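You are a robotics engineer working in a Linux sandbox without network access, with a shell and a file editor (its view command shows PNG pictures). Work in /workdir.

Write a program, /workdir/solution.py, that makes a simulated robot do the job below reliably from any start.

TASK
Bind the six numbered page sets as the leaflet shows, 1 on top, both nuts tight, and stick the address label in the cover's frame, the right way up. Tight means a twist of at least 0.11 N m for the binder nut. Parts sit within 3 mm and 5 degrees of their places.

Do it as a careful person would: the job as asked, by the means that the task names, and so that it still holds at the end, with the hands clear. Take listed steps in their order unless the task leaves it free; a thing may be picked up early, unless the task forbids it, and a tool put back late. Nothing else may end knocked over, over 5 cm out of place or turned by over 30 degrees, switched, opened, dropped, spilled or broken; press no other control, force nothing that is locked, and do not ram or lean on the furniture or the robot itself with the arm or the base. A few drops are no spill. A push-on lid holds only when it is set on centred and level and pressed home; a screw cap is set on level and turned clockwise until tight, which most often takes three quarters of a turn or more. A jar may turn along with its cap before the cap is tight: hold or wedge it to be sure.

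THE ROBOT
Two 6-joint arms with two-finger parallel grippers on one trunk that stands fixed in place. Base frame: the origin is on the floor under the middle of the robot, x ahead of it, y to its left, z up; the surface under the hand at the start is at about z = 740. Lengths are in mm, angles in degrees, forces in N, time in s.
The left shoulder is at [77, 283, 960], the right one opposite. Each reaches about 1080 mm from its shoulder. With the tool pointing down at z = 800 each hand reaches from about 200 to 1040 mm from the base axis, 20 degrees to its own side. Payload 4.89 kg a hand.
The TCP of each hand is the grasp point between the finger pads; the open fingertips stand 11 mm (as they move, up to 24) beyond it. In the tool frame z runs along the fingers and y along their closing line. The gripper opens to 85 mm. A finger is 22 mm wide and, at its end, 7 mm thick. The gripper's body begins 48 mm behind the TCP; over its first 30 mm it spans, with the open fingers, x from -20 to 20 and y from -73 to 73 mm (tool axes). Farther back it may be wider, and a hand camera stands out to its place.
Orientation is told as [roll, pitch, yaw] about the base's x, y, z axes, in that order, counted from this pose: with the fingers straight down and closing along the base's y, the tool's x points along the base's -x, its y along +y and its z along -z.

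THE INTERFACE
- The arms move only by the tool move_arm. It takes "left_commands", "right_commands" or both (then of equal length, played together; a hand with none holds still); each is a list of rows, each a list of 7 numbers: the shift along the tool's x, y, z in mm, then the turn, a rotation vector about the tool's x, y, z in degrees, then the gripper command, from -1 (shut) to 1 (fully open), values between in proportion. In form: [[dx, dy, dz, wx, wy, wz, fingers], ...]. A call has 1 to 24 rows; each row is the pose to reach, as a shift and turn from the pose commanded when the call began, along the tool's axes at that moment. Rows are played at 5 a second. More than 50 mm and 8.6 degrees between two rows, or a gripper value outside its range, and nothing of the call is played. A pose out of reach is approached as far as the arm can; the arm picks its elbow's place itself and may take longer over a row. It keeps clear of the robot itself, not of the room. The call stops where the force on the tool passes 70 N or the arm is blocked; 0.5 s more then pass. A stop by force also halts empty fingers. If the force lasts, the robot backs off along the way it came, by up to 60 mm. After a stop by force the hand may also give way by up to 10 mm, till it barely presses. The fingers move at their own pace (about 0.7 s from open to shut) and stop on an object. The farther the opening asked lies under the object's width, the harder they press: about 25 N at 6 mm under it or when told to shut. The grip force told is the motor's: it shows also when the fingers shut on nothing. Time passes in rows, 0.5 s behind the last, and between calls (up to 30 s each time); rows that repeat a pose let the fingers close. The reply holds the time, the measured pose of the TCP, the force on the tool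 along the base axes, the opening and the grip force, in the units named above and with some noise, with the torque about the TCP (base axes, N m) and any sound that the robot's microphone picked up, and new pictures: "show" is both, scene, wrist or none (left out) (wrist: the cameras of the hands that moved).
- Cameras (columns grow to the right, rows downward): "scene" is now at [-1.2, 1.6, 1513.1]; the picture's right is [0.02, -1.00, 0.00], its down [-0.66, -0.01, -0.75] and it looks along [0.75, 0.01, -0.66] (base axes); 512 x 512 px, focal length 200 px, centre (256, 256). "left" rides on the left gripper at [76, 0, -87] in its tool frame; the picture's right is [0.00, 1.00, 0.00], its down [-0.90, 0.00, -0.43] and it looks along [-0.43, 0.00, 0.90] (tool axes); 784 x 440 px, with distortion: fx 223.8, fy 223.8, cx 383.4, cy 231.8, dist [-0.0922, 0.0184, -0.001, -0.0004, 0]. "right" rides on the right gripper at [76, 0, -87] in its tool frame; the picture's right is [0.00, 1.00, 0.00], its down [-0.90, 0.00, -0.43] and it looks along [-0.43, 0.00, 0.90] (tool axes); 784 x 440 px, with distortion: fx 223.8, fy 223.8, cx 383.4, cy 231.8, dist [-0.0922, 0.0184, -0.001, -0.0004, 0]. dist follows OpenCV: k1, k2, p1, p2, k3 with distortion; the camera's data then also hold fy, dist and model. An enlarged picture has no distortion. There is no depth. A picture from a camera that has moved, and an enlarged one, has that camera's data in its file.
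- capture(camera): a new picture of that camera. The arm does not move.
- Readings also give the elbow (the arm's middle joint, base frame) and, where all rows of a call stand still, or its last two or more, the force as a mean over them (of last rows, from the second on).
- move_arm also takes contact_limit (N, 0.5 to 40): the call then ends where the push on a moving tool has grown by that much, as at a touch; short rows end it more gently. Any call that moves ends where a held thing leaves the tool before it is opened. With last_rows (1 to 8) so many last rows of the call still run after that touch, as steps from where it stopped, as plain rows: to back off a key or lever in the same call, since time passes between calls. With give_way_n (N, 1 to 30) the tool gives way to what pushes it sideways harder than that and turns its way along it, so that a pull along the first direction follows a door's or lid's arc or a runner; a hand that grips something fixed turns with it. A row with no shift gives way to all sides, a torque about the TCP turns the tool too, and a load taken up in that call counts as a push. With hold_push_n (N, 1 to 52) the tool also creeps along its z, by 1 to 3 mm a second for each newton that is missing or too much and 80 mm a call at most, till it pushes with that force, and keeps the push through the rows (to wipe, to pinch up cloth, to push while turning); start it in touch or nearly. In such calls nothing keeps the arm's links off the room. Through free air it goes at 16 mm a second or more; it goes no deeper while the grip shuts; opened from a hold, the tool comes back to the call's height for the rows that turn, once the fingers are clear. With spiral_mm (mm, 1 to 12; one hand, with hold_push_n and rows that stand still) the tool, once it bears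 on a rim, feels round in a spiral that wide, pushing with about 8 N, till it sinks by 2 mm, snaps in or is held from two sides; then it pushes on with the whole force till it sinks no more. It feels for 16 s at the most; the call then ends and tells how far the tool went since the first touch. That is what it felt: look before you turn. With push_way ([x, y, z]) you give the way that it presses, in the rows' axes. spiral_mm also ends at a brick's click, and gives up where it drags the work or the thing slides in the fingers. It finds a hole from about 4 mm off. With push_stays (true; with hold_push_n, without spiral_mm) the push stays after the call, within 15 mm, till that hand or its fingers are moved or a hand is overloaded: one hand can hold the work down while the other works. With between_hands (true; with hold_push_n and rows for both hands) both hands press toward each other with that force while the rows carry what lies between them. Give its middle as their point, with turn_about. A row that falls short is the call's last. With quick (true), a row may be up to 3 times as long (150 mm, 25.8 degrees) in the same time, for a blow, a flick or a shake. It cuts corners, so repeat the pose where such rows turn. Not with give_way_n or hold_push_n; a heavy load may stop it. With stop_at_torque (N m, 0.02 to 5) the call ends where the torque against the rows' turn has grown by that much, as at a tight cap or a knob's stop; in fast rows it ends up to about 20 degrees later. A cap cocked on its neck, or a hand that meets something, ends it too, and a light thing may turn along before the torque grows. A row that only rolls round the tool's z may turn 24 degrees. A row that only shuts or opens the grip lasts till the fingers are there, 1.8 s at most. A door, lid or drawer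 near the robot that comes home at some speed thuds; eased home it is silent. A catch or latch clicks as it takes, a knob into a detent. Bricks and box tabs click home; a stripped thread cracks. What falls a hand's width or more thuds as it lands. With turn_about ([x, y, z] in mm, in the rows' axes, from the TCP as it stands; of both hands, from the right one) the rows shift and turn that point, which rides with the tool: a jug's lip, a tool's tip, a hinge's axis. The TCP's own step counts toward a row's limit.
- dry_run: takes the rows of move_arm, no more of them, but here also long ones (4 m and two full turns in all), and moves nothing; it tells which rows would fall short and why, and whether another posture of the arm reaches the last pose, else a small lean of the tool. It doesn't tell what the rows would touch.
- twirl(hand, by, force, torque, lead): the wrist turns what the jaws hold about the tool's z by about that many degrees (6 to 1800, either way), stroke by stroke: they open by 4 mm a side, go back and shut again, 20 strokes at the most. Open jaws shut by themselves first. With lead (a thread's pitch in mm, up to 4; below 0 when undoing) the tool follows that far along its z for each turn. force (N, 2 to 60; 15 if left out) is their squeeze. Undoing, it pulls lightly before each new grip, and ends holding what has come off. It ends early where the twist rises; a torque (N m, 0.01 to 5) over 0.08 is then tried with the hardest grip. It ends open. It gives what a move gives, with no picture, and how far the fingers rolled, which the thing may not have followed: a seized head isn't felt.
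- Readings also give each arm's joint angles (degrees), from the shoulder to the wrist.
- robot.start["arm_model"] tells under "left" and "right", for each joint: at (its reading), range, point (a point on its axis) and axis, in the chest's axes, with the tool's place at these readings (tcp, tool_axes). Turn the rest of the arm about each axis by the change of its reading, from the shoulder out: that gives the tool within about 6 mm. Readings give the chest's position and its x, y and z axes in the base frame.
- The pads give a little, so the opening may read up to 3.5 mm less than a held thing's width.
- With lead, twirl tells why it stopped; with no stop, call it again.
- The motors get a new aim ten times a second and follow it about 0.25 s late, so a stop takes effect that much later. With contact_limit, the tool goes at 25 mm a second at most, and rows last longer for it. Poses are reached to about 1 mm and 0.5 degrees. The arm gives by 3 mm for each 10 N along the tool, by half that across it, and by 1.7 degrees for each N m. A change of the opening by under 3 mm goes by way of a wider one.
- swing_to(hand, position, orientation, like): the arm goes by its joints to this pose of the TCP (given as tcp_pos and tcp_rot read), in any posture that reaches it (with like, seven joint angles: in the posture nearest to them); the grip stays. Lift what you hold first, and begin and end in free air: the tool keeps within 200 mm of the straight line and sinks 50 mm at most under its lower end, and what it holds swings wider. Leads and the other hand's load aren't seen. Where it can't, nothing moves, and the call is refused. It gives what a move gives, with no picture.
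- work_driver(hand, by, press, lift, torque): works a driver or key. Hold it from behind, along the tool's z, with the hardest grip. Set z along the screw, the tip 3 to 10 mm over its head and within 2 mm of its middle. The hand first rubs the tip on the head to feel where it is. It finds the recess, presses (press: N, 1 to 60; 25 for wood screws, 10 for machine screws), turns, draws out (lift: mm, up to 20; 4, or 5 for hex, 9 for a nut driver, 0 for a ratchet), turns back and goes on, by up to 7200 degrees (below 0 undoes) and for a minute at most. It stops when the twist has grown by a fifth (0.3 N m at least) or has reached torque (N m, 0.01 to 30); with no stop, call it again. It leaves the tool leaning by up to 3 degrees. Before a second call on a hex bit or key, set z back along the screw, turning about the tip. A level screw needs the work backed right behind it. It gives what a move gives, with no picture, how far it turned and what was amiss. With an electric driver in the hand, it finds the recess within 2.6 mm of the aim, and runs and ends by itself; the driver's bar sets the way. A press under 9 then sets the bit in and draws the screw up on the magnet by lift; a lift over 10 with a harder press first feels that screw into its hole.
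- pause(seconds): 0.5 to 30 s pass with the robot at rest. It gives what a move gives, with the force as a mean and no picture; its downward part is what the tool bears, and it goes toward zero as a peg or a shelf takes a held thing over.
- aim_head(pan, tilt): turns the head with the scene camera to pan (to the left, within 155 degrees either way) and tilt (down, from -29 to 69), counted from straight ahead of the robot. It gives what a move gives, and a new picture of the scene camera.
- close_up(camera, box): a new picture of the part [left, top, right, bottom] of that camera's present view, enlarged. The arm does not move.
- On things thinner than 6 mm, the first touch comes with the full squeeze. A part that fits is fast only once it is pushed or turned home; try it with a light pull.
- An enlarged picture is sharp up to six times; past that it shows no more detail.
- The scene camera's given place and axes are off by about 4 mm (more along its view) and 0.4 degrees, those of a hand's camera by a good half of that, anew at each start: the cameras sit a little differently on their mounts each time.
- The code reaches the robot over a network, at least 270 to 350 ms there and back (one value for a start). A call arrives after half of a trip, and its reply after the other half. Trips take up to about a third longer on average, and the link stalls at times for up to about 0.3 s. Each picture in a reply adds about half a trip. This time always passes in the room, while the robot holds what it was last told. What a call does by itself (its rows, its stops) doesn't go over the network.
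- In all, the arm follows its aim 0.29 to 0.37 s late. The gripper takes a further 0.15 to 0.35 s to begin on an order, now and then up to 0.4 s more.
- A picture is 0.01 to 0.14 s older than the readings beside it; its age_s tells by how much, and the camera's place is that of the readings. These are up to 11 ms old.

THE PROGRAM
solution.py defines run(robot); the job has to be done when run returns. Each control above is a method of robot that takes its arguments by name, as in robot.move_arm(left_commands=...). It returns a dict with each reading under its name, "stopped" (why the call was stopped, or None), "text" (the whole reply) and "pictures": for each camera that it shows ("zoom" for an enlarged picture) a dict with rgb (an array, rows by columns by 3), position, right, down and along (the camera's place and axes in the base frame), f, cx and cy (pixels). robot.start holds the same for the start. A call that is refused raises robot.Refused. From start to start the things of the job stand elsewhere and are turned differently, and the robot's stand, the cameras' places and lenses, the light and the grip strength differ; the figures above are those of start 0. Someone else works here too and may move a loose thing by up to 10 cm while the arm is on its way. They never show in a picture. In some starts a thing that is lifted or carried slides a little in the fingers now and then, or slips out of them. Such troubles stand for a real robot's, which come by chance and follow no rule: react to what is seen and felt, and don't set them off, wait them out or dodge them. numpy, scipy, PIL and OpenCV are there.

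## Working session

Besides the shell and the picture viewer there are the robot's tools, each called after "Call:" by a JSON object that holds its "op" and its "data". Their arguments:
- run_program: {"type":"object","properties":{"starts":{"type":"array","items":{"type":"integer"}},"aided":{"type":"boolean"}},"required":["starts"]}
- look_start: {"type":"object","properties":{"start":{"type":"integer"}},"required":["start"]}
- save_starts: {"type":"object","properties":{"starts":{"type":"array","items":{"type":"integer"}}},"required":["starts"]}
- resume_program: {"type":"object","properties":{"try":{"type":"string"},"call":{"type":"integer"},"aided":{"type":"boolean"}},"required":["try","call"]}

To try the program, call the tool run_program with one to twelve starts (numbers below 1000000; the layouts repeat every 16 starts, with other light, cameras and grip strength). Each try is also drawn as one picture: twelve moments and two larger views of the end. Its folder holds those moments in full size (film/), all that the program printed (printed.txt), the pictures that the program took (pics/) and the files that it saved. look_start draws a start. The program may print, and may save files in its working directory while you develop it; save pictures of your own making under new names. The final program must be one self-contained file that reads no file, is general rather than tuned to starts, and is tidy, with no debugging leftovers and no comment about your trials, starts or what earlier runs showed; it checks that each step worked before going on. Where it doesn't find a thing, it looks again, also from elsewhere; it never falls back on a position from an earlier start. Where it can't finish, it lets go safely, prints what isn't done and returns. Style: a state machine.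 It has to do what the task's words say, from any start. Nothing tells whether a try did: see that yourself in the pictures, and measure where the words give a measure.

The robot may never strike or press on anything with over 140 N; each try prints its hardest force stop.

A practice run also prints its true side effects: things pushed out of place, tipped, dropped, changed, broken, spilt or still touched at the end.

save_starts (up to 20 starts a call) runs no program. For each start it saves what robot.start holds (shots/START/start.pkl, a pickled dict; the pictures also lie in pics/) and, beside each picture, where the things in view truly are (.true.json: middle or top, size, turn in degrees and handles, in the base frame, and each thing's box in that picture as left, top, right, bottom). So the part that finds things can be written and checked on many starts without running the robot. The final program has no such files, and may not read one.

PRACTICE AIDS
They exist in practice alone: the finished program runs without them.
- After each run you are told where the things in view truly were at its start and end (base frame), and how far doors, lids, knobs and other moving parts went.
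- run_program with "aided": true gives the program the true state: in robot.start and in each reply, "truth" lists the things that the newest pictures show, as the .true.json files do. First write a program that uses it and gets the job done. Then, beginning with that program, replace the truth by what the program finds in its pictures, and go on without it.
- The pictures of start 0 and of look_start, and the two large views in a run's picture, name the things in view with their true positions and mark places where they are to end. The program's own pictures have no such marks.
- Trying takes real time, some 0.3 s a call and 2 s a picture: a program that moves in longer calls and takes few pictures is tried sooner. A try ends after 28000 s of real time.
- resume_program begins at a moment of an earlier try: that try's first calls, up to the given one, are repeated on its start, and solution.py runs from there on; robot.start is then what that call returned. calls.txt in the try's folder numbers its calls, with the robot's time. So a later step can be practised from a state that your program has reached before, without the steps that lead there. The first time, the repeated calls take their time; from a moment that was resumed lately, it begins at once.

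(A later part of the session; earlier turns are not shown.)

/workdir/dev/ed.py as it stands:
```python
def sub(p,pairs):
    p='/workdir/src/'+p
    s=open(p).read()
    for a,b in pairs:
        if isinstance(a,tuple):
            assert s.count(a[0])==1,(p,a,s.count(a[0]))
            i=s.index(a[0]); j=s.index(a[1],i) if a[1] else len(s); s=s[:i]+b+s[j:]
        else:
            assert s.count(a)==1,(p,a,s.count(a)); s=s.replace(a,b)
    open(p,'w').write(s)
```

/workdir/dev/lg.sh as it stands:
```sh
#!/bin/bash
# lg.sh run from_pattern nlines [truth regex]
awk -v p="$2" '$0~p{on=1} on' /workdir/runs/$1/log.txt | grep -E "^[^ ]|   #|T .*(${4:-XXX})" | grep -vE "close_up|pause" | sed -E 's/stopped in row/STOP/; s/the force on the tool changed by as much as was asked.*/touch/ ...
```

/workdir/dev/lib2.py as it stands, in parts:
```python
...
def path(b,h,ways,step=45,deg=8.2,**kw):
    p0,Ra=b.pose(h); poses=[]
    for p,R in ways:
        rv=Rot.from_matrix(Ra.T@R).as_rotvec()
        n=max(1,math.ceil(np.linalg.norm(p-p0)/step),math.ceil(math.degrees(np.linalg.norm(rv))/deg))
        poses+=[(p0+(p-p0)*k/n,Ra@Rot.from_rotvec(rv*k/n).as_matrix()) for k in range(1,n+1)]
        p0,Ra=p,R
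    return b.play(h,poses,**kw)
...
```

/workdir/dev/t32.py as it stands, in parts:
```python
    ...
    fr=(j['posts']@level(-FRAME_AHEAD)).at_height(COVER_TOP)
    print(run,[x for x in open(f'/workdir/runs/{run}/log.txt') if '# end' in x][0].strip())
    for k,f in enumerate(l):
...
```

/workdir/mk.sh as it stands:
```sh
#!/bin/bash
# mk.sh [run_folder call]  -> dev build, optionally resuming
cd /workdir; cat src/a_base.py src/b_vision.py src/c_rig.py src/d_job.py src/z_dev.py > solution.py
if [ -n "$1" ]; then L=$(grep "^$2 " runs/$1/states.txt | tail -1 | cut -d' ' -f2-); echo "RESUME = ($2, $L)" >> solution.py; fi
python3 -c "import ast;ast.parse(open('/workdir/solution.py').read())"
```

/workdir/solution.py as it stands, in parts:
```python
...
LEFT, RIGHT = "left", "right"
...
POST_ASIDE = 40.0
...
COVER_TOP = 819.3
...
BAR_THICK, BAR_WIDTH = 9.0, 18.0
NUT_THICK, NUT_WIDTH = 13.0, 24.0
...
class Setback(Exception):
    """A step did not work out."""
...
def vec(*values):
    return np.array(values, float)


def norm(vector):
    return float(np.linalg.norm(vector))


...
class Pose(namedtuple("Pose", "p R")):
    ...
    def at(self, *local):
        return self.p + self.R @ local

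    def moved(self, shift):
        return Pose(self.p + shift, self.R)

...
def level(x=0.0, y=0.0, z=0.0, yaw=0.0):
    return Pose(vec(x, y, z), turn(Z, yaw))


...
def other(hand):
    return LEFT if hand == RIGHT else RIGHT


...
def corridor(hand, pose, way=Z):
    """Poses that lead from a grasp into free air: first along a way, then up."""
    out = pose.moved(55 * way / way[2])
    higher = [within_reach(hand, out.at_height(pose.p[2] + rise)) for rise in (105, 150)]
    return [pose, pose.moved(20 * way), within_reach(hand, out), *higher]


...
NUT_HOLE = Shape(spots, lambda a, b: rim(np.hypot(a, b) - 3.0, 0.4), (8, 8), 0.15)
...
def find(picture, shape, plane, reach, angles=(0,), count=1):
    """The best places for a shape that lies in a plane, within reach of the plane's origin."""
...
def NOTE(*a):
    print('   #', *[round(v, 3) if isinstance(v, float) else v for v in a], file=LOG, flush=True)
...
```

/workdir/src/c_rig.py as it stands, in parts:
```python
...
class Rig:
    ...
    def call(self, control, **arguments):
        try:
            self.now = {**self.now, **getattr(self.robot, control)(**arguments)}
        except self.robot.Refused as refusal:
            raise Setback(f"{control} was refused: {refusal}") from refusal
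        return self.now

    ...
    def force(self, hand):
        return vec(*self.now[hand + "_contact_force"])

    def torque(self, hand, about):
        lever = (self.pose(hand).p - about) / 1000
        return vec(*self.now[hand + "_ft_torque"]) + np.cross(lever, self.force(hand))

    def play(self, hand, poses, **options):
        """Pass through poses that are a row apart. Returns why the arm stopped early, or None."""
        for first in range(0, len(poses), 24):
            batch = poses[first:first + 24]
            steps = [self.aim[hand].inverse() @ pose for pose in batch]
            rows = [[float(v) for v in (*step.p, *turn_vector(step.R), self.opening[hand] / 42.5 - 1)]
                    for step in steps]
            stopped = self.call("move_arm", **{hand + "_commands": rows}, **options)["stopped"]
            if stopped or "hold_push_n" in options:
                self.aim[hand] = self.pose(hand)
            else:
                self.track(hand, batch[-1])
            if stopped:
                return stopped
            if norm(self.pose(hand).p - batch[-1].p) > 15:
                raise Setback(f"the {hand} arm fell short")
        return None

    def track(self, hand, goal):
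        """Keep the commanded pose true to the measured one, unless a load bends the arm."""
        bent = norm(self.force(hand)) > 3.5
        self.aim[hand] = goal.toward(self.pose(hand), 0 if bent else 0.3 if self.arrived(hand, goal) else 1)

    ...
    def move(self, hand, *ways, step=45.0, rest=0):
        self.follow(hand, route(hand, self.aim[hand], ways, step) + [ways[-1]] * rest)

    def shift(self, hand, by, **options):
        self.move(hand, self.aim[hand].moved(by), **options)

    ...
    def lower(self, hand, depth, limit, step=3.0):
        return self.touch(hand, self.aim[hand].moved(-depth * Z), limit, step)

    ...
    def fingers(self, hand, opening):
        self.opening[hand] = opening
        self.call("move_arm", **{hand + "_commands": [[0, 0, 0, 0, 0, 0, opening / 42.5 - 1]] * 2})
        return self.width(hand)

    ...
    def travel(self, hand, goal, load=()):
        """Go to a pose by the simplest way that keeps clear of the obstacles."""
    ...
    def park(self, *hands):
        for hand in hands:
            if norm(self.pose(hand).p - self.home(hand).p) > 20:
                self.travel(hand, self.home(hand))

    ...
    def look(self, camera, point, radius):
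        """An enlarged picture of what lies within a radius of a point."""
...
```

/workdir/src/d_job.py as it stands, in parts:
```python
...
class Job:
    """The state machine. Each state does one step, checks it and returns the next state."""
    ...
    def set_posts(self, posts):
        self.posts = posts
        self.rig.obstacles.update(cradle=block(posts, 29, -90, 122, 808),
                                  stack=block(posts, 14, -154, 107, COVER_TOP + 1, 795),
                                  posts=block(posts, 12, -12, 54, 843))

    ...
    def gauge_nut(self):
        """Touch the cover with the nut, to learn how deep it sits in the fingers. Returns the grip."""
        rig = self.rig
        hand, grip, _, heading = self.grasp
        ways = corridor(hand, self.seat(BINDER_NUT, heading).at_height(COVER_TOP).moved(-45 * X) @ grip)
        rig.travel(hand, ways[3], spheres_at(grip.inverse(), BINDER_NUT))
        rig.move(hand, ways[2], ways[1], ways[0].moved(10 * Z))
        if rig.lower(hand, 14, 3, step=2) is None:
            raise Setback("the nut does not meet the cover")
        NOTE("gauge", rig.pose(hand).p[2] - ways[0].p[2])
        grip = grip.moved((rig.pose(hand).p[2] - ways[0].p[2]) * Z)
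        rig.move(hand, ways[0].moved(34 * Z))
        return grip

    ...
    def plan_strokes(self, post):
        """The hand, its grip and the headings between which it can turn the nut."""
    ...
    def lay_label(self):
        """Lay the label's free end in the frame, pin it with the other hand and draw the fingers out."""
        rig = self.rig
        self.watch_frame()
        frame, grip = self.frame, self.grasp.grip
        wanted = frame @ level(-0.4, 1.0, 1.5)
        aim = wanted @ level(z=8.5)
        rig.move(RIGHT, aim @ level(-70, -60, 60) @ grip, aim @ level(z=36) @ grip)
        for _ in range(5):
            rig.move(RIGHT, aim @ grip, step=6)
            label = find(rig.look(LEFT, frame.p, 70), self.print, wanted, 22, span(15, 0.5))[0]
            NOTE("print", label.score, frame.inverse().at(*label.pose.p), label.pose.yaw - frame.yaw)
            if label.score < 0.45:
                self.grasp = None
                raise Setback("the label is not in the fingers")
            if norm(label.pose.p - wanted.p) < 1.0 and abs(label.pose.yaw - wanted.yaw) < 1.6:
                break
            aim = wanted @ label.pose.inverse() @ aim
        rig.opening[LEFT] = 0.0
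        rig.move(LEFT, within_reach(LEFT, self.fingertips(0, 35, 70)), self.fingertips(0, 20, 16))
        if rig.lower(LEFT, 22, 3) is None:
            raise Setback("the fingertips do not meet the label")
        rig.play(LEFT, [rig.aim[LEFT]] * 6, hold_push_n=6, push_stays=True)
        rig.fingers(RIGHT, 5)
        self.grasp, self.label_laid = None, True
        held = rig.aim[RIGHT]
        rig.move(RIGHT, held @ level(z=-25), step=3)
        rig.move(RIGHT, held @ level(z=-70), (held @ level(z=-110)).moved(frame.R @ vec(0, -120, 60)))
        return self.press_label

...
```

```bash
cd /workdir; grep -H "left the tool" runs/*/log.txt | grep -v SETBACK | sed -E 's/, / /g; s/runs\///; s/\/log.txt//; s/F \[.*\] w/ w/; s/; the commanded.*//; s/: the held.*//' | cut -c1-170
```

```text
013_start3:[-19.89  -2.09  60.  ] t 30.2 r [802.8 -396.2 893.8] [-73.5 0.5 96.5]  w 0.1 16.3 stopped in row 8 (right hand)
035_start14:102 203.4 l 21 [680.3 189.8 1011.4] [-23.1 0.2 89.9]  w 0.0 stopped in row 7 (left hand)
035_start5:69 139.4 l 22 [760.0 282.8 1030.6] [-26.0 0.3 89.9]  w 0.0 stopped in row 7 (left hand)
035_start5:202 402.4 r 6 [680.2 -119.2 919.4] [0.0 -32.1 26.2]  w 0.2 stopped in row 1 (right hand)
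037_start12:218 439.0 r 7 [808.9 -223.0 914.1] [0.1 -17.9 -0.6]  w 0.0 stopped in row 7 (right hand)
037_start25:130 253.1 l 21 [683.4 292.0 1024.9] [-30.7 0.2 90.0]  w 0.0 stopped in row 8 (left hand)
037_start5:73 142.5 l 22 [747.9 286.8 1037.2] [-30.3 0.2 89.8]  w 0.0 stopped in row 8 (left hand)
```

```bash
cd /workdir; W=175 dev/lg.sh 037_start18 '== set_nut' 60 'nut' | head -40; echo ------; awk '/SETBACK set_nut/{print NR}' runs/037_start18/log.txt
```

```text
== set_nut after call 222
223 425.6 r 5 [824.7 9.2 952.0] [0.0 -10.2 28.0] F [-1.0 0.9 -0.1] T [0.02 0.0 -0.01] w 23.9 
      T binder nut (827.0 10.0 932.0) 77.0 1 [925.0 939.0]
224 428.2 r 4 [824.2 9.8 854.0] [0.0 -10.2 28.0] F [0.4 -0.5 0.5] T [-0.02 0.01 0.0] w 23.9 
      T binder nut (827.0 11.0 834.0) 77.0 1 [827.0 841.0]
225 430.5 r 7 [823.3 9.9 845.5] [0.0 -10.2 28.0] F [-1.2 -0.4 0.2] T [0.01 -0.02 -0.01] w 23.9 STOP 7 (right hand): touch
      T binder nut (826.0 11.0 826.0) 77.0 1 [819.0 833.0]
   # gauge -0.1
226 431.6 r 1 [822.6 10.2 879.8] [-0.2 -9.8 28.0] F [-0.1 -0.5 -1.0] T [0.02 0.01 0.0] w 23.9 
      T binder nut (825.0 11.0 860.0) 77.0 2 [853.0 867.0]
227 432.9 r 2 [868.2 10.5 878.8] [-0.2 -9.7 28.0] F [0.7 -0.1 0.2] T [-0.01 0.0 0.01] w 23.9 
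      T binder nut (870.0 12.0 859.0) 77.0 2 [852.0 866.0]
      T binder nut (871.0 12.0 860.0) 77.0 2 [853.0 867.0]
   # nut in hand 0.935 [0.75 0.18 0.  ]
230 435.9 r 1 [868.3 9.5 871.9] [-0.2 -9.8 28.0] F [0.0 -0.3 0.7] T [0.0 0.0 -0.01] w 23.9 
      T binder nut (871.0 10.0 852.0) 77.0 2 [845.0 859.0]
231 437.2 r 2 [868.2 9.3 866.9] [0.2 -10.0 27.9] F [1.1 -0.2 0.3] T [0.03 0.0 -0.03] w 23.9 
      T binder nut (871.0 11.0 847.0) 77.0 1 [840.0 854.0]
   # settled [ 0.51  0.07 -0.7 ]
232 439.5 r 6 [868.3 9.3 859.2] [0.3 -10.0 27.9] F [0.0 0.6 0.9] T [0.07 0.02 0.01] w 23.9 STOP 6 (right hand): touch
      T binder nut (871.0 11.0 839.0) 77.0 0 [833.0 846.0]
   # sunk 2.999 [-0.43 -0.03  0.  ]
   # sunk 2.999 [-0.43 -0.03  0.  ]
233 441.3 r 2 [868.3 9.3 859.2] [0.3 -10.0 27.9] F [-0.4 -0.2 -0.5] T [-0.01 -0.01 0.01] w 37.9 
234 442.6 r 2 [869.3 8.1 913.3] [-0.1 -10.0 27.9] F [-0.8 0.1 0.4] T [0.02 0.0 0.0] w 37.9 
   # nut on post 0.939 [-0.39 -0.27  0.  ]
== turn_nut after call 236
237 447.0 r 8 [863.6 6.8 914.4] [-0.4 -7.9 88.2] F [0.4 -0.1 0.0] T [0.02 -0.05 0.02] w 37.9 
238 448.2 r 1 [870.8 9.7 880.0] [0.1 -7.9 88.0] F [0.3 0.2 -0.2] T [-0.01 0.0 -0.01] w 37.9 
239 450.3 r 6 [870.5 8.9 860.3] [0.1 -7.9 88.0] F [-0.2 1.0 0.7] T [-0.01 -0.02 0.03] w 37.9 
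240 452.3 r 2 [870.6 8.9 860.3] [0.1 -7.9 88.0] F [0.1 -0.2 0.1] T [0.04 -0.01 0.02] w 23.5 
241 456.2 r 15 [868.9 11.2 860.3] [0.1 -8.2 -32.0] F [1.1 0.0 4.0] T [-0.01 0.08 0.02] w 23.5 
      T binder nut (871.0 10.0 839.0) -43.0 0 [833.0 846.0]
242 458.0 r 2 [868.5 10.9 858.6] [0.1 -8.2 -32.1] F [0.1 0.5 0.2] T [0.01 0.0 -0.01] w 38.4 
243 460.7 r 9 [870.1 9.1 859.1] [-0.2 -8.0 88.1] F [0.1 0.2 -1.3] T [0.05 0.02 0.01] w 38.4 
244 462.6 r 2 [870.2 9.1 859.2] [-0.2 -8.0 88.1] F [0.3 0.2 0.0] T [0.05 -0.01 -0.02] w 24.0 
      T binder nut (870.0 10.0 839.0) -43.0 0 [833.0 846.0]
245 466.8 r 15 [869.3 10.9 858.8] [0.0 -8.0 -32.1] F [0.1 -1.8 -0.5] T [-0.03 -0.02 0.03] w 24.0 
      T binder nut (870.0 10.0 839.0) -163.0 0 [832.0 845.0]
246 468.5 r 2 [869.2 11.4 858.8] [0.0 -8.0 -32.1] F [-0.3 0.7 0.6] T [0.06 0.02 0.01] w 38.0 
------
701
```

```bash
cd /workdir; sed -n 670,730p runs/037_start18/log.txt | grep -E "^[^ ]|   #|T .*nut" | sed -E 's/, / /g' | cut -c1-170; echo -----; grep -n "SETBACK" runs/037_start40/log.txt runs/037_start16/log.txt
```

```text
336 675.2 close_up scene
   # candidate 0.806 [ 861.56 -333.94  816.  ] 0.0
337 675.2 close_up scene
338 675.2 close_up scene
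339 675.2 close_up scene
340 675.2 close_up scene
   # candidate 1.913 [ 940.08 -111.84  749.1 ] 0.0
341 683.9 r 17 [887.4 -130.9 855.9] [14.1 23.0 -127.7] F [0.1 0.2 0.2] T [-0.06 -0.02 0.01] w 85.1 
342 685.2 pause 
343 685.2 close_up right [887.4 -131.9 855.9] [14.1 22.9 -127.8]
   # hole 0.907
   # nut 1.955 [ 933.35 -110.61  751.  ] [ 933.1  -110.45  753.  ] 0.0
344 691.9 r 24 [925.5 -128.7 917.0] [0.0 -18.0 64.6] F [-0.7 0.0 0.9] T [-0.01 0.0 0.02] w 37.7 
345 693.4 r 3 [924.3 -129.7 821.2] [0.0 -18.0 64.4] F [-0.4 -0.6 -0.2] T [-0.01 -0.02 -0.01] w 37.7 
346 694.7 pause 
347 694.7 close_up right [924.4 -129.6 821.5] [-0.1 -18.0 64.4]
   # hole 0.913
   # nut 1.998 [ 933.46 -109.96  751.  ] [ 932.66 -111.25  753.  ] 64.522
348 696.4 r 1 [929.7 -119.1 786.5] [0.0 -18.0 64.4] F [-0.5 -0.2 -0.5] T [-0.01 0.04 0.01] w 37.7 
349 698.1 r 4 [932.0 -113.7 768.5] [0.0 -18.0 64.4] F [-1.0 -0.5 0.8] T [-0.03 -0.02 0.02] w 37.7 
350 699.8 r 2 [932.1 -113.8 768.6] [-0.1 -18.0 64.4] F [-0.1 0.3 0.5] T [-0.02 0.01 -0.01] w 22.1 
      T binder nut (933.0 -111.0 747.0) -93.0 0 [740.0 753.0]
351 702.2 r 7 [922.7 -129.3 915.6] [0.0 -18.0 64.4] F [-0.3 -0.4 -0.5] T [0.0 0.03 -0.01] w 22.1 
      T binder nut (924.0 -126.0 894.0) -93.0 0 [887.0 900.0]
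== set_nut after call 351
352 704.6 r 7 [822.3 88.7 950.3] [0.0 -18.2 32.1] F [-0.3 0.0 -0.6] T [-0.02 0.01 0.02] w 22.1 
      T binder nut (825.0 91.0 928.0) -125.0 1 [922.0 935.0]
353 706.3 r 4 [824.0 88.5 859.7] [0.0 -18.1 32.2] F [-0.3 -0.4 0.3] T [-0.04 0.02 0.0] w 22.1 
      T binder nut (827.0 90.0 838.0) -125.0 1 [831.0 844.0]
354 708.7 r 7 [823.3 88.3 847.5] [0.0 -18.1 32.2] F [0.0 -0.1 2.6] T [0.0 -0.03 0.0] w 22.1 
      T binder nut (826.0 90.0 826.0) -125.0 0 [819.0 832.0]
!! SETBACK set_nut the nut does not meet the cover
== recover after call 354
355 710.5 pause 
== set_nut after call 355
356 712.1 r 3 [823.3 88.5 952.9] [-0.2 -17.6 32.2] F [0.5 0.6 0.2] T [0.02 0.0 -0.01] w 22.1 
      T binder nut (826.0 90.0 931.0) -125.0 1 [924.0 938.0]
357 713.8 r 4 [822.8 87.8 857.5] [0.0 -18.1 32.2] F [-0.3 -0.3 0.5] T [0.03 0.03 0.02] w 22.1 
      T binder nut (826.0 90.0 835.0) -125.0 0 [829.0 842.0]
358 716.2 r 7 [822.1 87.2 847.7] [0.0 -17.9 32.2] F [0.3 -0.3 0.6] T [0.04 0.02 -0.02] w 22.1 stopped in row 7 (right hand): the force on the tool changed by as much as w
      T binder nut (825.0 89.0 826.0) -125.0 0 [819.0 832.0]
   # gauge -0.2
359 717.3 r 1 [821.1 88.1 882.3] [-0.1 -17.9 32.2] F [-0.3 -0.3 -0.7] T [0.0 0.0 -0.01] w 22.1 
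      T binder nut (824.0 90.0 861.0) -125.0 0 [854.0 867.0]
360 718.6 r 2 [867.1 87.8 882.1] [-0.1 -17.9 32.2] F [0.6 0.0 0.4] T [-0.04 -0.03 0.02] w 22.1 
      T binder nut (870.0 89.0 860.0) -125.0 0 [853.0 867.0]
361 719.9 pause 
362 719.9 close_up right [867.1 87.8 881.9] [-0.1 -17.9 32.2]
   # nut in hand 0.891 [-1.03  0.24  0.  ]
363 721.5 r 1 [868.3 88.8 873.6] [-0.1 -17.9 32.2] F [-0.2 -0.2 -0.9] T [0.01 -0.03 0.0] w 22.1 
      T binder nut (871.0 90.0 852.0) -125.0 0 [845.0 858.0]
364 722.9 r 2 [868.2 88.7 867.8] [-0.1 -17.9 32.2] F [0.7 -0.5 -0.1] T [0.0 0.02 -0.01] w 22.1 
      T binder nut (871.0 90.0 846.0) -125.0 0 [839.0 852.0]
   # settled [ 0.2  -0.11  0.6 ]
365 724.8 r 6 [868.3 88.6 861.3] [0.0 -17.9 32.2] F [0.8 0.3 0.5] T [0.06 -0.01 0.06] w 22.1 stopped in row 6 (right hand): the force on the tool changed by as much as wa
      T binder nut (871.0 90.0 839.0) -125.0 0 [833.0 846.0]
      T binder nut (870.0 10.0 835.0) 11.0 0 [828.0 841.0]
   # sunk 3.103 [-0.13  0.05 -0.1 ]
   # sunk 3.103 [-0.13  0.05 -0.1 ]
366 726.5 r 2 [868.2 88.6 861.3] [0.0 -17.9 32.2] F [0.4 0.3 0.4] T [-0.02 0.0 -0.01] w 38.5 
-----
runs/037_start40/log.txt:353:!! SETBACK pick_bar the clamp bar is not between the fingers
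runs/037_start16/log.txt:423:!! SETBACK pick_nut the nut is not between the fingers
```

```bash
cd /workdir; sed -n 325,375p runs/037_start40/log.txt | grep -E "^[^ ]|   #|T .*bar" | grep -vE "pause|close_up scene"| sed -E 's/, / /g' | cut -c1-150; echo -----; sed -n 395,445p runs/037_start16/log.txt | grep -E "^[^ ]|   #|T .*nut" | grep -vE "pause|close_up scene"| sed -E 's/, / /g' | cut -c1-150
```

```text
== pick_bar after call 157
158 312.7 l 14 [558.8 418.7 1221.1] [0.0 -0.2 -0.1] F [0.3 -0.4 -1.4] T [-0.02 0.05 0.02] w 10.0 
159 317.1 r 16 [558.8 -419.5 1220.9] [0.1 -0.1 0.0] F [-0.3 -0.7 -0.4] T [-0.01 -0.04 0.05] w 85.5 
   # candidate 0.859 [ 850.25 -251.    816.  ] -12.0
   # candidate 1.984 [ 688.41 -247.08  746.3 ] -51.0
168 327.9 r 17 [635.4 -261.7 852.2] [14.4 22.9 -131.6] F [1.0 -1.0 0.5] T [-0.05 -0.02 0.05] w 85.5 
170 329.3 close_up right [635.6 -261.8 852.6] [14.3 23.0 -131.6]
   # clamp bar 1.955 [ 681.08 -249.15  747.  ] [ 682.69 -249.54  748.19] -51.504
171 336.0 r 24 [662.4 -242.9 900.2] [-15.0 -2.3 57.0] F [0.3 0.5 0.7] T [-0.01 0.03 -0.02] w 30.3 
172 338.9 r 9 [671.7 -236.1 917.0] [-0.1 15.2 128.3] F [0.4 0.2 0.1] T [0.02 0.01 -0.03] w 30.3 
173 340.6 r 3 [672.2 -236.7 822.6] [0.2 15.0 128.8] F [0.1 0.6 -0.4] T [0.0 -0.01 0.0] w 30.3 
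175 342.0 close_up right [672.3 -236.6 822.3] [0.1 15.0 128.8]
   # clamp bar 1.902 [ 682.87 -248.12  747.  ] [ 682.47 -249.63  748.02] -51.422
176 344.1 r 1 [678.8 -244.1 787.6] [0.2 14.9 128.8] F [0.9 -0.1 0.1] T [0.0 0.01 -0.02] w 30.3 
      T clamp bar (699.0 -210.0 745.0) -54.0 0 [740.0 749.0]
177 346.2 r 5 [681.3 -248.1 767.6] [0.1 15.0 128.8] F [0.2 0.1 -0.4] T [-0.02 0.04 0.01] w 30.3 
      T clamp bar (703.0 -200.0 744.0) -55.0 0 [740.0 749.0]
178 348.1 r 2 [681.3 -247.9 767.6] [0.1 15.0 128.3] F [0.8 0.0 -0.6] T [-0.02 0.03 -0.01] w 0.1 
!! SETBACK pick_bar the clamp bar is not between the fingers
== recover after call 178
180 352.6 r 8 [674.8 -238.8 881.1] [0.1 15.0 128.3] F [-0.5 0.0 -0.2] T [0.0 0.01 0.04] w 0.1 
== pick_bar after call 180
181 357.0 r 16 [558.4 -420.0 1220.1] [0.1 -0.3 -0.1] F [-0.4 -0.5 0.2] T [0.04 -0.01 0.01] w 0.1 
   # candidate 0.856 [ 850.26 -251.    816.  ] -12.0
   # candidate 1.984 [ 707.76 -198.18  746.3 ] -54.0
190 367.8 r 17 [656.5 -215.7 852.8] [14.3 23.0 -128.2] F [0.4 0.5 -0.4] T [-0.01 0.02 0.02] w 85.0 
192 369.2 close_up right [656.3 -215.8 852.6] [14.3 23.0 -128.1]
   # clamp bar 1.953 [ 704.3  -201.92  747.  ] [ 703.41 -200.07  748.12] -55.241
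193 376.0 r 24 [684.3 -193.7 901.0] [-14.4 -0.1 60.7] F [-1.6 0.9 0.1] T [0.01 -0.05 0.02] w 30.3 
194 378.7 r 8 [692.9 -186.2 915.9] [0.1 14.9 124.8] F [0.7 -0.9 0.6] T [0.0 0.01 -0.03] w 30.3 
195 380.4 r 3 [693.2 -187.0 822.9] [0.1 14.9 124.8] F [-0.2 0.7 0.1] T [0.0 0.02 0.0] w 30.3 
-----
== pick_nut after call 197
198 399.9 r 16 [562.3 -420.5 1222.8] [-0.1 -0.1 0.3] F [-0.5 -0.4 -0.5] T [0.01 -0.01 0.0] w 30.1 
   # candidate 0.846 [ 884.55 -408.12  816.  ] 0.0
   # candidate 1.994 [ 719.2 -234.8  749.1] 0.0
207 409.5 r 17 [667.1 -247.8 854.0] [14.1 23.1 -131.7] F [-0.1 0.3 0.3] T [-0.03 0.0 0.02] w 84.8 
209 410.9 close_up right [667.0 -248.0 853.9] [14.1 23.1 -131.5]
   # hole 0.91
   # nut 1.952 [ 714.43 -234.23  751.  ] [ 714.41 -233.86  753.  ] 0.0
210 416.4 r 19 [713.5 -234.4 913.9] [0.0 0.2 16.0] F [-0.9 0.8 -0.3] T [0.02 -0.01 -0.01] w 37.6 
211 418.0 r 3 [714.3 -233.8 818.9] [0.0 0.2 15.9] F [-0.6 -0.4 0.3] T [-0.01 0.03 0.0] w 37.6 
213 419.3 close_up right [714.1 -233.8 819.0] [0.0 0.1 15.9]
   # hole 0.907
   # nut 2.0 [ 713.92 -234.57  751.  ] [ 713.76 -234.66  753.  ] 15.878
214 421.2 r 1 [712.9 -234.9 784.9] [0.0 0.2 15.9] F [0.2 0.0 -0.7] T [0.01 -0.01 0.01] w 37.6 
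      T binder nut (703.0 -192.0 747.0) 128.0 1 [740.0 753.0]
215 423.0 r 4 [713.3 -234.7 765.1] [0.0 0.2 15.9] F [-0.3 -0.2 0.3] T [0.0 -0.01 0.06] w 37.6 
      T binder nut (690.0 -145.0 746.0) 128.0 0 [740.0 753.0]
216 425.0 r 2 [713.3 -234.8 765.1] [0.0 0.1 15.9] F [-0.3 -0.9 0.8] T [0.02 0.04 0.01] w 0.0 
!! SETBACK pick_nut the nut is not between the fingers
== recover after call 216
218 429.4 r 8 [713.4 -234.9 879.2] [0.0 0.1 15.9] F [1.0 -0.3 0.0] T [0.02 -0.01 0.0] w 0.0 
== pick_nut after call 218
219 432.7 r 11 [558.4 -420.4 1219.4] [0.3 -0.3 0.0] F [0.1 0.1 0.8] T [0.04 -0.02 0.01] w 0.0 
   # candidate 0.843 [ 884.55 -408.22  816.  ] 0.0
   # candidate 1.992 [ 960.76 -254.02  749.1 ] 0.0
228 442.7 r 18 [906.7 -264.4 854.7] [14.4 23.0 -136.6] F [-0.1 0.8 0.1] T [0.01 0.0 0.01] w 85.4 
230 444.1 close_up right [906.7 -264.3 854.8] [14.5 23.1 -136.6]
   # hole 0.897
   # nut 1.989 [ 956.37 -253.62  751.  ] [ 956.31 -253.55  753.  ] 0.0
231 449.8 r 19 [937.5 -257.5 915.5] [-0.1 -0.2 10.6] F [-0.3 0.3 0.1] T [-0.01 -0.01 -0.01] w 37.8 
232 451.6 r 4 [955.1 -253.6 819.7] [-0.1 0.0 10.5] F [0.0 0.3 0.2] T [-0.03 -0.01 0.03] w 37.8 
```

```bash
cd /workdir; cat > /tmp/e1.py <<'EOF'
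import sys; sys.path.insert(0,'/workdir/dev')
from ed import sub
sub('c_rig.py',[("""            if stopped or "hold_push_n" in options:
                self.aim[hand] = self.pose(hand)
            else:
                self.track(hand, batch[-1])
            if stopped:
                return stopped
            if norm(self.pose(hand).p - batch[-1].p) > 15:
                raise Setback(f"the {hand} arm fell short")
        return None
""","""            if stopped or "hold_push_n" in options:
                self.aim[hand] = self.pose(hand)
            else:
                self.track(hand, batch[-1])
                if norm(self.pose(hand).p - batch[-1].p) > 15:
                    raise Setback(f"the {hand} arm fell short")
            if stopped:
                return stopped
        return None
""")])
sub('d_job.py',[("rig.lower(hand, 14, 3, step=2)","rig.lower(hand, 18, 3, step=2)"),
("""        rig.play(LEFT, [rig.aim[LEFT]] * 6, hold_push_n=6, push_stays=True)
""","""        rig.play(LEFT, [rig.aim[LEFT]] * 6, hold_push_n=10, push_stays=True)
"""),
("""        held = rig.aim[RIGHT]
        rig.move(RIGHT, held @ level(z=-25), step=3)
        rig.move(RIGHT, held @ level(z=-70), (held @ level(z=-110)).moved(frame.R @ vec(0, -120, 60)))
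""","""        rig.shift(RIGHT, frame.R @ vec(-11, -26, 0), step=3)
        rig.move(RIGHT, rig.aim[RIGHT] @ level(z=-50), (rig.aim[RIGHT] @ level(z=-100)).moved(vec(0, -100, 60)))
"""),
])
EOF
python3 /tmp/e1.py
cat > dev/exp_nuts.py <<'EOF'

_peel = Job.peel_label
def peel_label(self):
    rig = self.rig
    if not hasattr(self, 'probed'):
        self.probed = True
        for side, goal in ((1, 0), (-1, 0.2), (1, 0), (1, 0.2), (-1, 0), (-1, 0.2), (1, 0), (-1, 0)):
            post = self.posts.at(0, side * POST_ASIDE, 0)
            hand, grip, first, last = self.plan_strokes(post)
            pose = lambda a: level(*post[:2], COVER_TOP + BAR_THICK, (first + last) / 2 + 30 - a) @ grip
            def twist():
                v = []
                for _ in range(8):
                    rig.call('pause', seconds=0.5); v.append(rig.torque(hand, post)[2])
                return np.mean(v), np.mean(v[:4]), np.mean(v[4:]), np.std(v)
            rig.park(other(hand)); rig.opening[hand] = 38.0
            ways = corridor(hand, pose(0)); rig.travel(hand, ways[2]); rig.move(hand, ways[1]); rig.move(hand, ways[0], step=8, rest=3)
            NOTE('probe free', side, *twist())
            rig.fingers(hand, 0)
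            for a in ((1.5, 3) if not goal else range(3, 80, 6)):
                rig.move(hand, pose(a), rest=3); t = twist(); NOTE('probe', side, a, *t, rig.force(hand))
                if goal and t[0] > goal: break
            rig.fingers(hand, 38.0); rig.move(hand, *corridor(hand, rig.aim[hand])[1:3])
            top = level(*post[:2], COVER_TOP + BAR_THICK + NUT_THICK)
            hole = find(rig.look(hand, top.p, 25), NUT_HOLE, top, 6)[0]
            NOTE('probe hole', hole.score, hole.pose.p - top.p)
            self.set_posts(self.posts.moved(hole.pose.p - top.p))
    return _peel(self)
Job.peel_label = peel_label
EOF
./mk.sh 037_start12 456; cat dev/exp_nuts.py >> solution.py
```

```text
(no output)
```

Call:
{"op": "resume_program", "data": {"try": "037_start12", "call": 456, "aided": true}}

```text
start 12: the program ran to its end; ended at 1094 s after 55 calls; force stops 0; side effects: none; picture: runs/038_start12/film.png
truly, at the start (base frame, mm): red page set middle [755.0, 340.0, 839.0], turned -90.0 degrees; orange page set middle [857.0, 340.0, 851.0], turned -90.0 degrees; yellow page set middle [687.0, 340.0, 831.0], turned -90.0 degrees; green page set middle [823.0, 340.0, 847.0], turned -90.0 degrees; blue page set middle [721.0, 340.0, 835.0], turned -90.0 degrees; purple page set middle [789.0, 340.0, 843.0], turned -90.0 degrees; front cover middle [891.0, 340.0, 846.0], turned -90.0 degrees; address label middle [876.0, -253.0, 815.0], turned -89.0 degrees; clamp bar middle [752.0, -115.0, 744.0], turned 1.0 degrees; binder nut middle [832.0, -223.0, 746.0], turned 29.0 degrees; binder nut middle [715.0, -287.0, 746.0], turned 124.0 degrees; post binder middle [810.0, 50.0, 818.0], turned -90.0 degrees
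truly, at the end (base frame, mm): red page set middle [802.0, 51.0, 816.0], turned -90.0 degrees; orange page set middle [803.0, 49.0, 814.0], turned -90.0 degrees; yellow page set middle [803.0, 49.0, 811.0], turned -90.0 degrees; green page set middle [802.0, 49.0, 809.0], turned -90.0 degrees; blue page set middle [803.0, 50.0, 807.0], turned -90.0 degrees; purple page set middle [803.0, 51.0, 804.0], turned -90.0 degrees; front cover middle [811.0, 51.0, 818.0], turned -90.0 degrees; address label middle [795.0, 51.0, 819.0], turned -91.0 degrees; clamp bar middle [873.0, 50.0, 824.0], turned 90.0 degrees; binder nut middle [776.0, -224.0, 746.0], turned 157.0 degrees; binder nut middle [874.0, 10.0, 835.0], turned 83.0 degrees
peel_label: the left arm fell short
The binder is bound and labelled.
```

```bash
cd /workdir; W=175 dev/lg.sh 038_start12 '== ' 90 'nut|label'
```

```text
== peel_label after call 457
458 969.8 l 16 [889.3 156.3 979.3] [0.0 -6.5 -132.3] F [-0.1 -0.7 0.8] T [-0.01 -0.03 0.01] w 37.9 
      T address label (876.0 -253.0 815.0) -89.0 0 [815.0 816.0]
      T binder nut (776.0 -224.0 746.0) 157.0 180 [740.0 753.0]
      T binder nut (873.0 11.0 835.0) 84.0 0 [828.0 841.0]
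!! SETBACK peel_label the left arm fell short
== recover after call 458
== peel_label after call 459
460 976.1 l 16 [559.0 419.4 1219.6] [-0.1 0.1 0.2] F [-0.9 -0.1 -0.1] T [-0.02 -0.01 -0.01] w 37.9 
   # candidate 0.763 [ 881.58 -252.91  816.  ] 0.0
465 982.5 r 13 [851.3 -258.0 923.4] [-14.8 0.8 100.9] F [0.0 -0.2 0.9] T [-0.03 0.02 0.01] w 85.2 
      T label feeder (925.0 -252.0 777.0) -89.0 0 [740.0 815.0]
   # label 0.795 0.6 [ 876.35 -253.    816.  ] 1.0
470 989.3 r 7 [768.0 -300.2 916.6] [-67.1 0.1 91.0] F [0.3 1.3 -0.8] T [0.02 -0.01 -0.04] w 24.3 
471 990.8 r 2 [782.5 -298.9 871.8] [-67.2 0.1 91.0] F [-0.1 -0.2 0.2] T [0.0 -0.02 0.03] w 24.3 
   # label again 1.354 [-0.28 -0.04  0.  ] 0.0
474 994.4 r 2 [793.0 -300.3 827.0] [-67.2 0.1 91.0] F [0.3 -0.1 -0.6] T [0.01 -0.02 0.02] w 24.3 
475 997.5 r 10 [838.7 -299.5 826.3] [-67.2 0.1 91.0] F [-0.8 0.8 0.3] T [-0.02 0.01 0.0] w 24.3 
476 999.6 r 2 [839.0 -299.7 826.8] [-66.8 0.0 91.0] F [1.2 -1.3 2.2] T [0.04 -0.01 -0.07] w 0.3 
      T address label (876.0 -253.0 820.0) -89.0 0 [815.0 825.0]
477 1004.1 r 17 [839.1 -298.9 897.0] [-66.9 -0.2 91.0] F [0.3 -0.8 -1.5] T [0.0 -0.01 -0.05] w 0.3 
      T address label (872.0 -253.0 874.0) -84.0 31 [852.0 897.0]
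== lay_label after call 477
478 1009.6 l 22 [761.2 64.6 927.2] [9.0 15.4 -175.6] F [-0.1 0.9 -0.3] T [0.01 0.0 0.02] w 85.1 
   # frame 0.921 [2.05 3.49 0.  ] 0.0
481 1014.8 r 10 [753.4 6.4 874.8] [-71.8 -0.3 90.3] F [0.8 0.3 -0.5] T [0.01 -0.01 0.02] w 0.3 
      T address label (788.0 52.0 855.0) -85.0 27 [834.0 875.0]
482 1017.2 r 7 [754.7 6.7 839.1] [-71.8 -0.3 90.3] F [0.1 -0.5 0.6] T [0.02 -0.04 -0.01] w 0.3 
      T address label (793.0 53.0 828.0) -89.0 13 [819.0 837.0]
   # print 1.206 [-1.94  1.48  1.5 ] 0.5
485 1022.1 r 1 [755.5 7.2 837.7] [-71.7 0.2 89.8] F [0.3 0.2 0.0] T [0.0 0.02 0.0] w 0.3 
      T address label (795.0 53.0 828.0) -90.0 12 [819.0 836.0]
   # print 1.197 [-0.54  1.21  1.5 ] -1.0
488 1028.7 l 10 [797.4 71.4 859.3] [12.2 0.0 -116.8] F [-0.5 -0.2 0.8] T [0.02 -0.01 -0.02] w 0.0 
489 1031.0 l 8 [796.5 70.3 846.0] [12.2 0.0 -116.8] F [-0.4 0.7 1.1] T [0.0 -0.03 -0.02] w 0.0 STOP 7 (left hand): touch
      T address label (795.0 53.0 828.0) -90.0 16 [819.0 836.0]
490 1033.2 l 6 [797.6 70.0 845.5] [12.4 -0.1 -116.9] F [-2.1 1.2 10.4] T [-0.08 0.09 -0.06] w 0.0 
      T address label (795.0 52.0 827.0) -90.0 15 [819.0 836.0]
491 1035.4 r 2 [755.9 7.2 837.8] [-71.7 0.4 89.7] F [2.1 1.2 1.4] T [0.0 0.05 -0.04] w 3.9 
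      T address label (795.0 52.0 829.0) -91.0 4 [819.0 838.0]
      T binder nut (873.0 11.0 834.0) 84.0 0 [828.0 841.0]
492 1038.5 r 10 [744.5 -18.8 838.0] [-71.7 0.2 89.9] F [0.3 0.5 2.8] T [0.06 -0.04 0.03] w 4.8 
      T address label (795.0 51.0 821.0) -91.0 0 [819.0 824.0]
      T binder nut (873.0 10.0 834.0) 84.0 0 [828.0 841.0]
493 1041.5 r 5 [651.5 -117.6 930.5] [-71.7 0.3 89.9] F [0.7 0.9 -0.3] T [-0.03 0.01 0.01] w 4.8 
== press_label after call 493
494 1043.3 l 4 [775.6 70.6 843.3] [12.1 0.3 -116.2] F [3.8 0.6 9.0] T [-0.01 -0.1 0.05] w 0.0 
      T address label (795.0 51.0 820.0) -91.0 0 [819.0 821.0]
495 1046.8 l 12 [823.5 70.4 843.3] [11.4 0.0 -116.4] F [-3.9 -0.4 6.9] T [-0.03 0.1 -0.05] w 0.0 
      T binder nut (874.0 10.0 835.0) 84.0 0 [828.0 841.0]
496 1049.1 l 6 [774.3 51.4 843.8] [12.0 0.4 -116.3] F [0.2 -0.2 2.6] T [-0.02 0.02 -0.01] w 0.0 
      T binder nut (873.0 10.0 835.0) 84.0 0 [828.0 841.0]
497 1052.6 l 12 [823.4 50.8 843.3] [11.9 0.1 -116.5] F [-1.2 -0.6 2.6] T [0.04 0.0 -0.04] w 0.0 
498 1054.8 l 6 [773.5 30.9 844.1] [12.4 -0.2 -116.6] F [0.6 1.0 2.6] T [0.01 0.01 0.03] w 0.0 
      T binder nut (873.0 10.0 835.0) 83.0 0 [828.0 841.0]
499 1058.3 l 12 [822.9 30.6 843.5] [12.3 -0.3 -116.5] F [-4.2 -0.6 6.4] T [0.02 0.08 -0.01] w 0.0 
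      T address label (795.0 51.0 819.0) -91.0 0 [819.0 820.0]
      T binder nut (874.0 10.0 835.0) 83.0 0 [828.0 841.0]
500 1060.6 l 6 [773.8 12.1 843.5] [12.1 0.2 -116.5] F [-0.6 0.4 2.2] T [-0.01 0.0 0.01] w 0.0 
501 1064.0 l 12 [824.2 11.6 843.3] [11.9 0.0 -116.6] F [-2.9 -0.5 3.8] T [-0.03 0.04 0.01] w 0.0 
502 1066.8 l 9 [773.1 90.2 843.7] [12.1 0.2 -116.5] F [0.5 0.3 0.7] T [0.01 -0.01 0.0] w 0.0 
503 1070.3 l 12 [823.5 89.5 843.5] [12.0 0.1 -116.6] F [-2.6 -0.9 4.9] T [-0.04 0.05 -0.06] w 0.0 
504 1072.0 l 3 [796.7 87.3 910.5] [12.0 0.1 -117.1] F [-0.4 -0.3 0.0] T [0.01 -0.01 0.02] w 0.0 
== inspect after call 504
505 1074.7 l 8 [761.3 63.4 928.5] [9.1 15.4 -175.4] F [-0.6 0.0 -0.2] T [0.0 -0.02 0.0] w 85.4 
   # frame 0.918 [2.34 2.45 0.  ] 0.0
   # end 1.185 [0.12 0.02 0.3 ] -1.5
== finish after call 507
508 1080.3 l 8 [749.4 69.2 1041.3] [9.0 15.4 -175.3] F [0.7 0.1 -0.3] T [-0.01 0.02 0.02] w 85.4 
509 1084.1 r 9 [606.9 -118.7 1014.2] [-71.7 0.3 89.9] F [0.1 -1.0 -0.6] T [0.01 -0.01 0.0] w 4.8 
510 1089.6 l 22 [559.1 419.6 1220.8] [-0.3 -0.2 0.1] F [-0.1 0.4 -0.5] T [-0.01 -0.03 -0.01] w 85.4 
511 1093.5 r 14 [559.8 -419.5 1220.1] [-0.1 -0.1 0.0] F [0.4 0.2 -0.3] T [0.03 0.01 0.0] w 4.8 
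```

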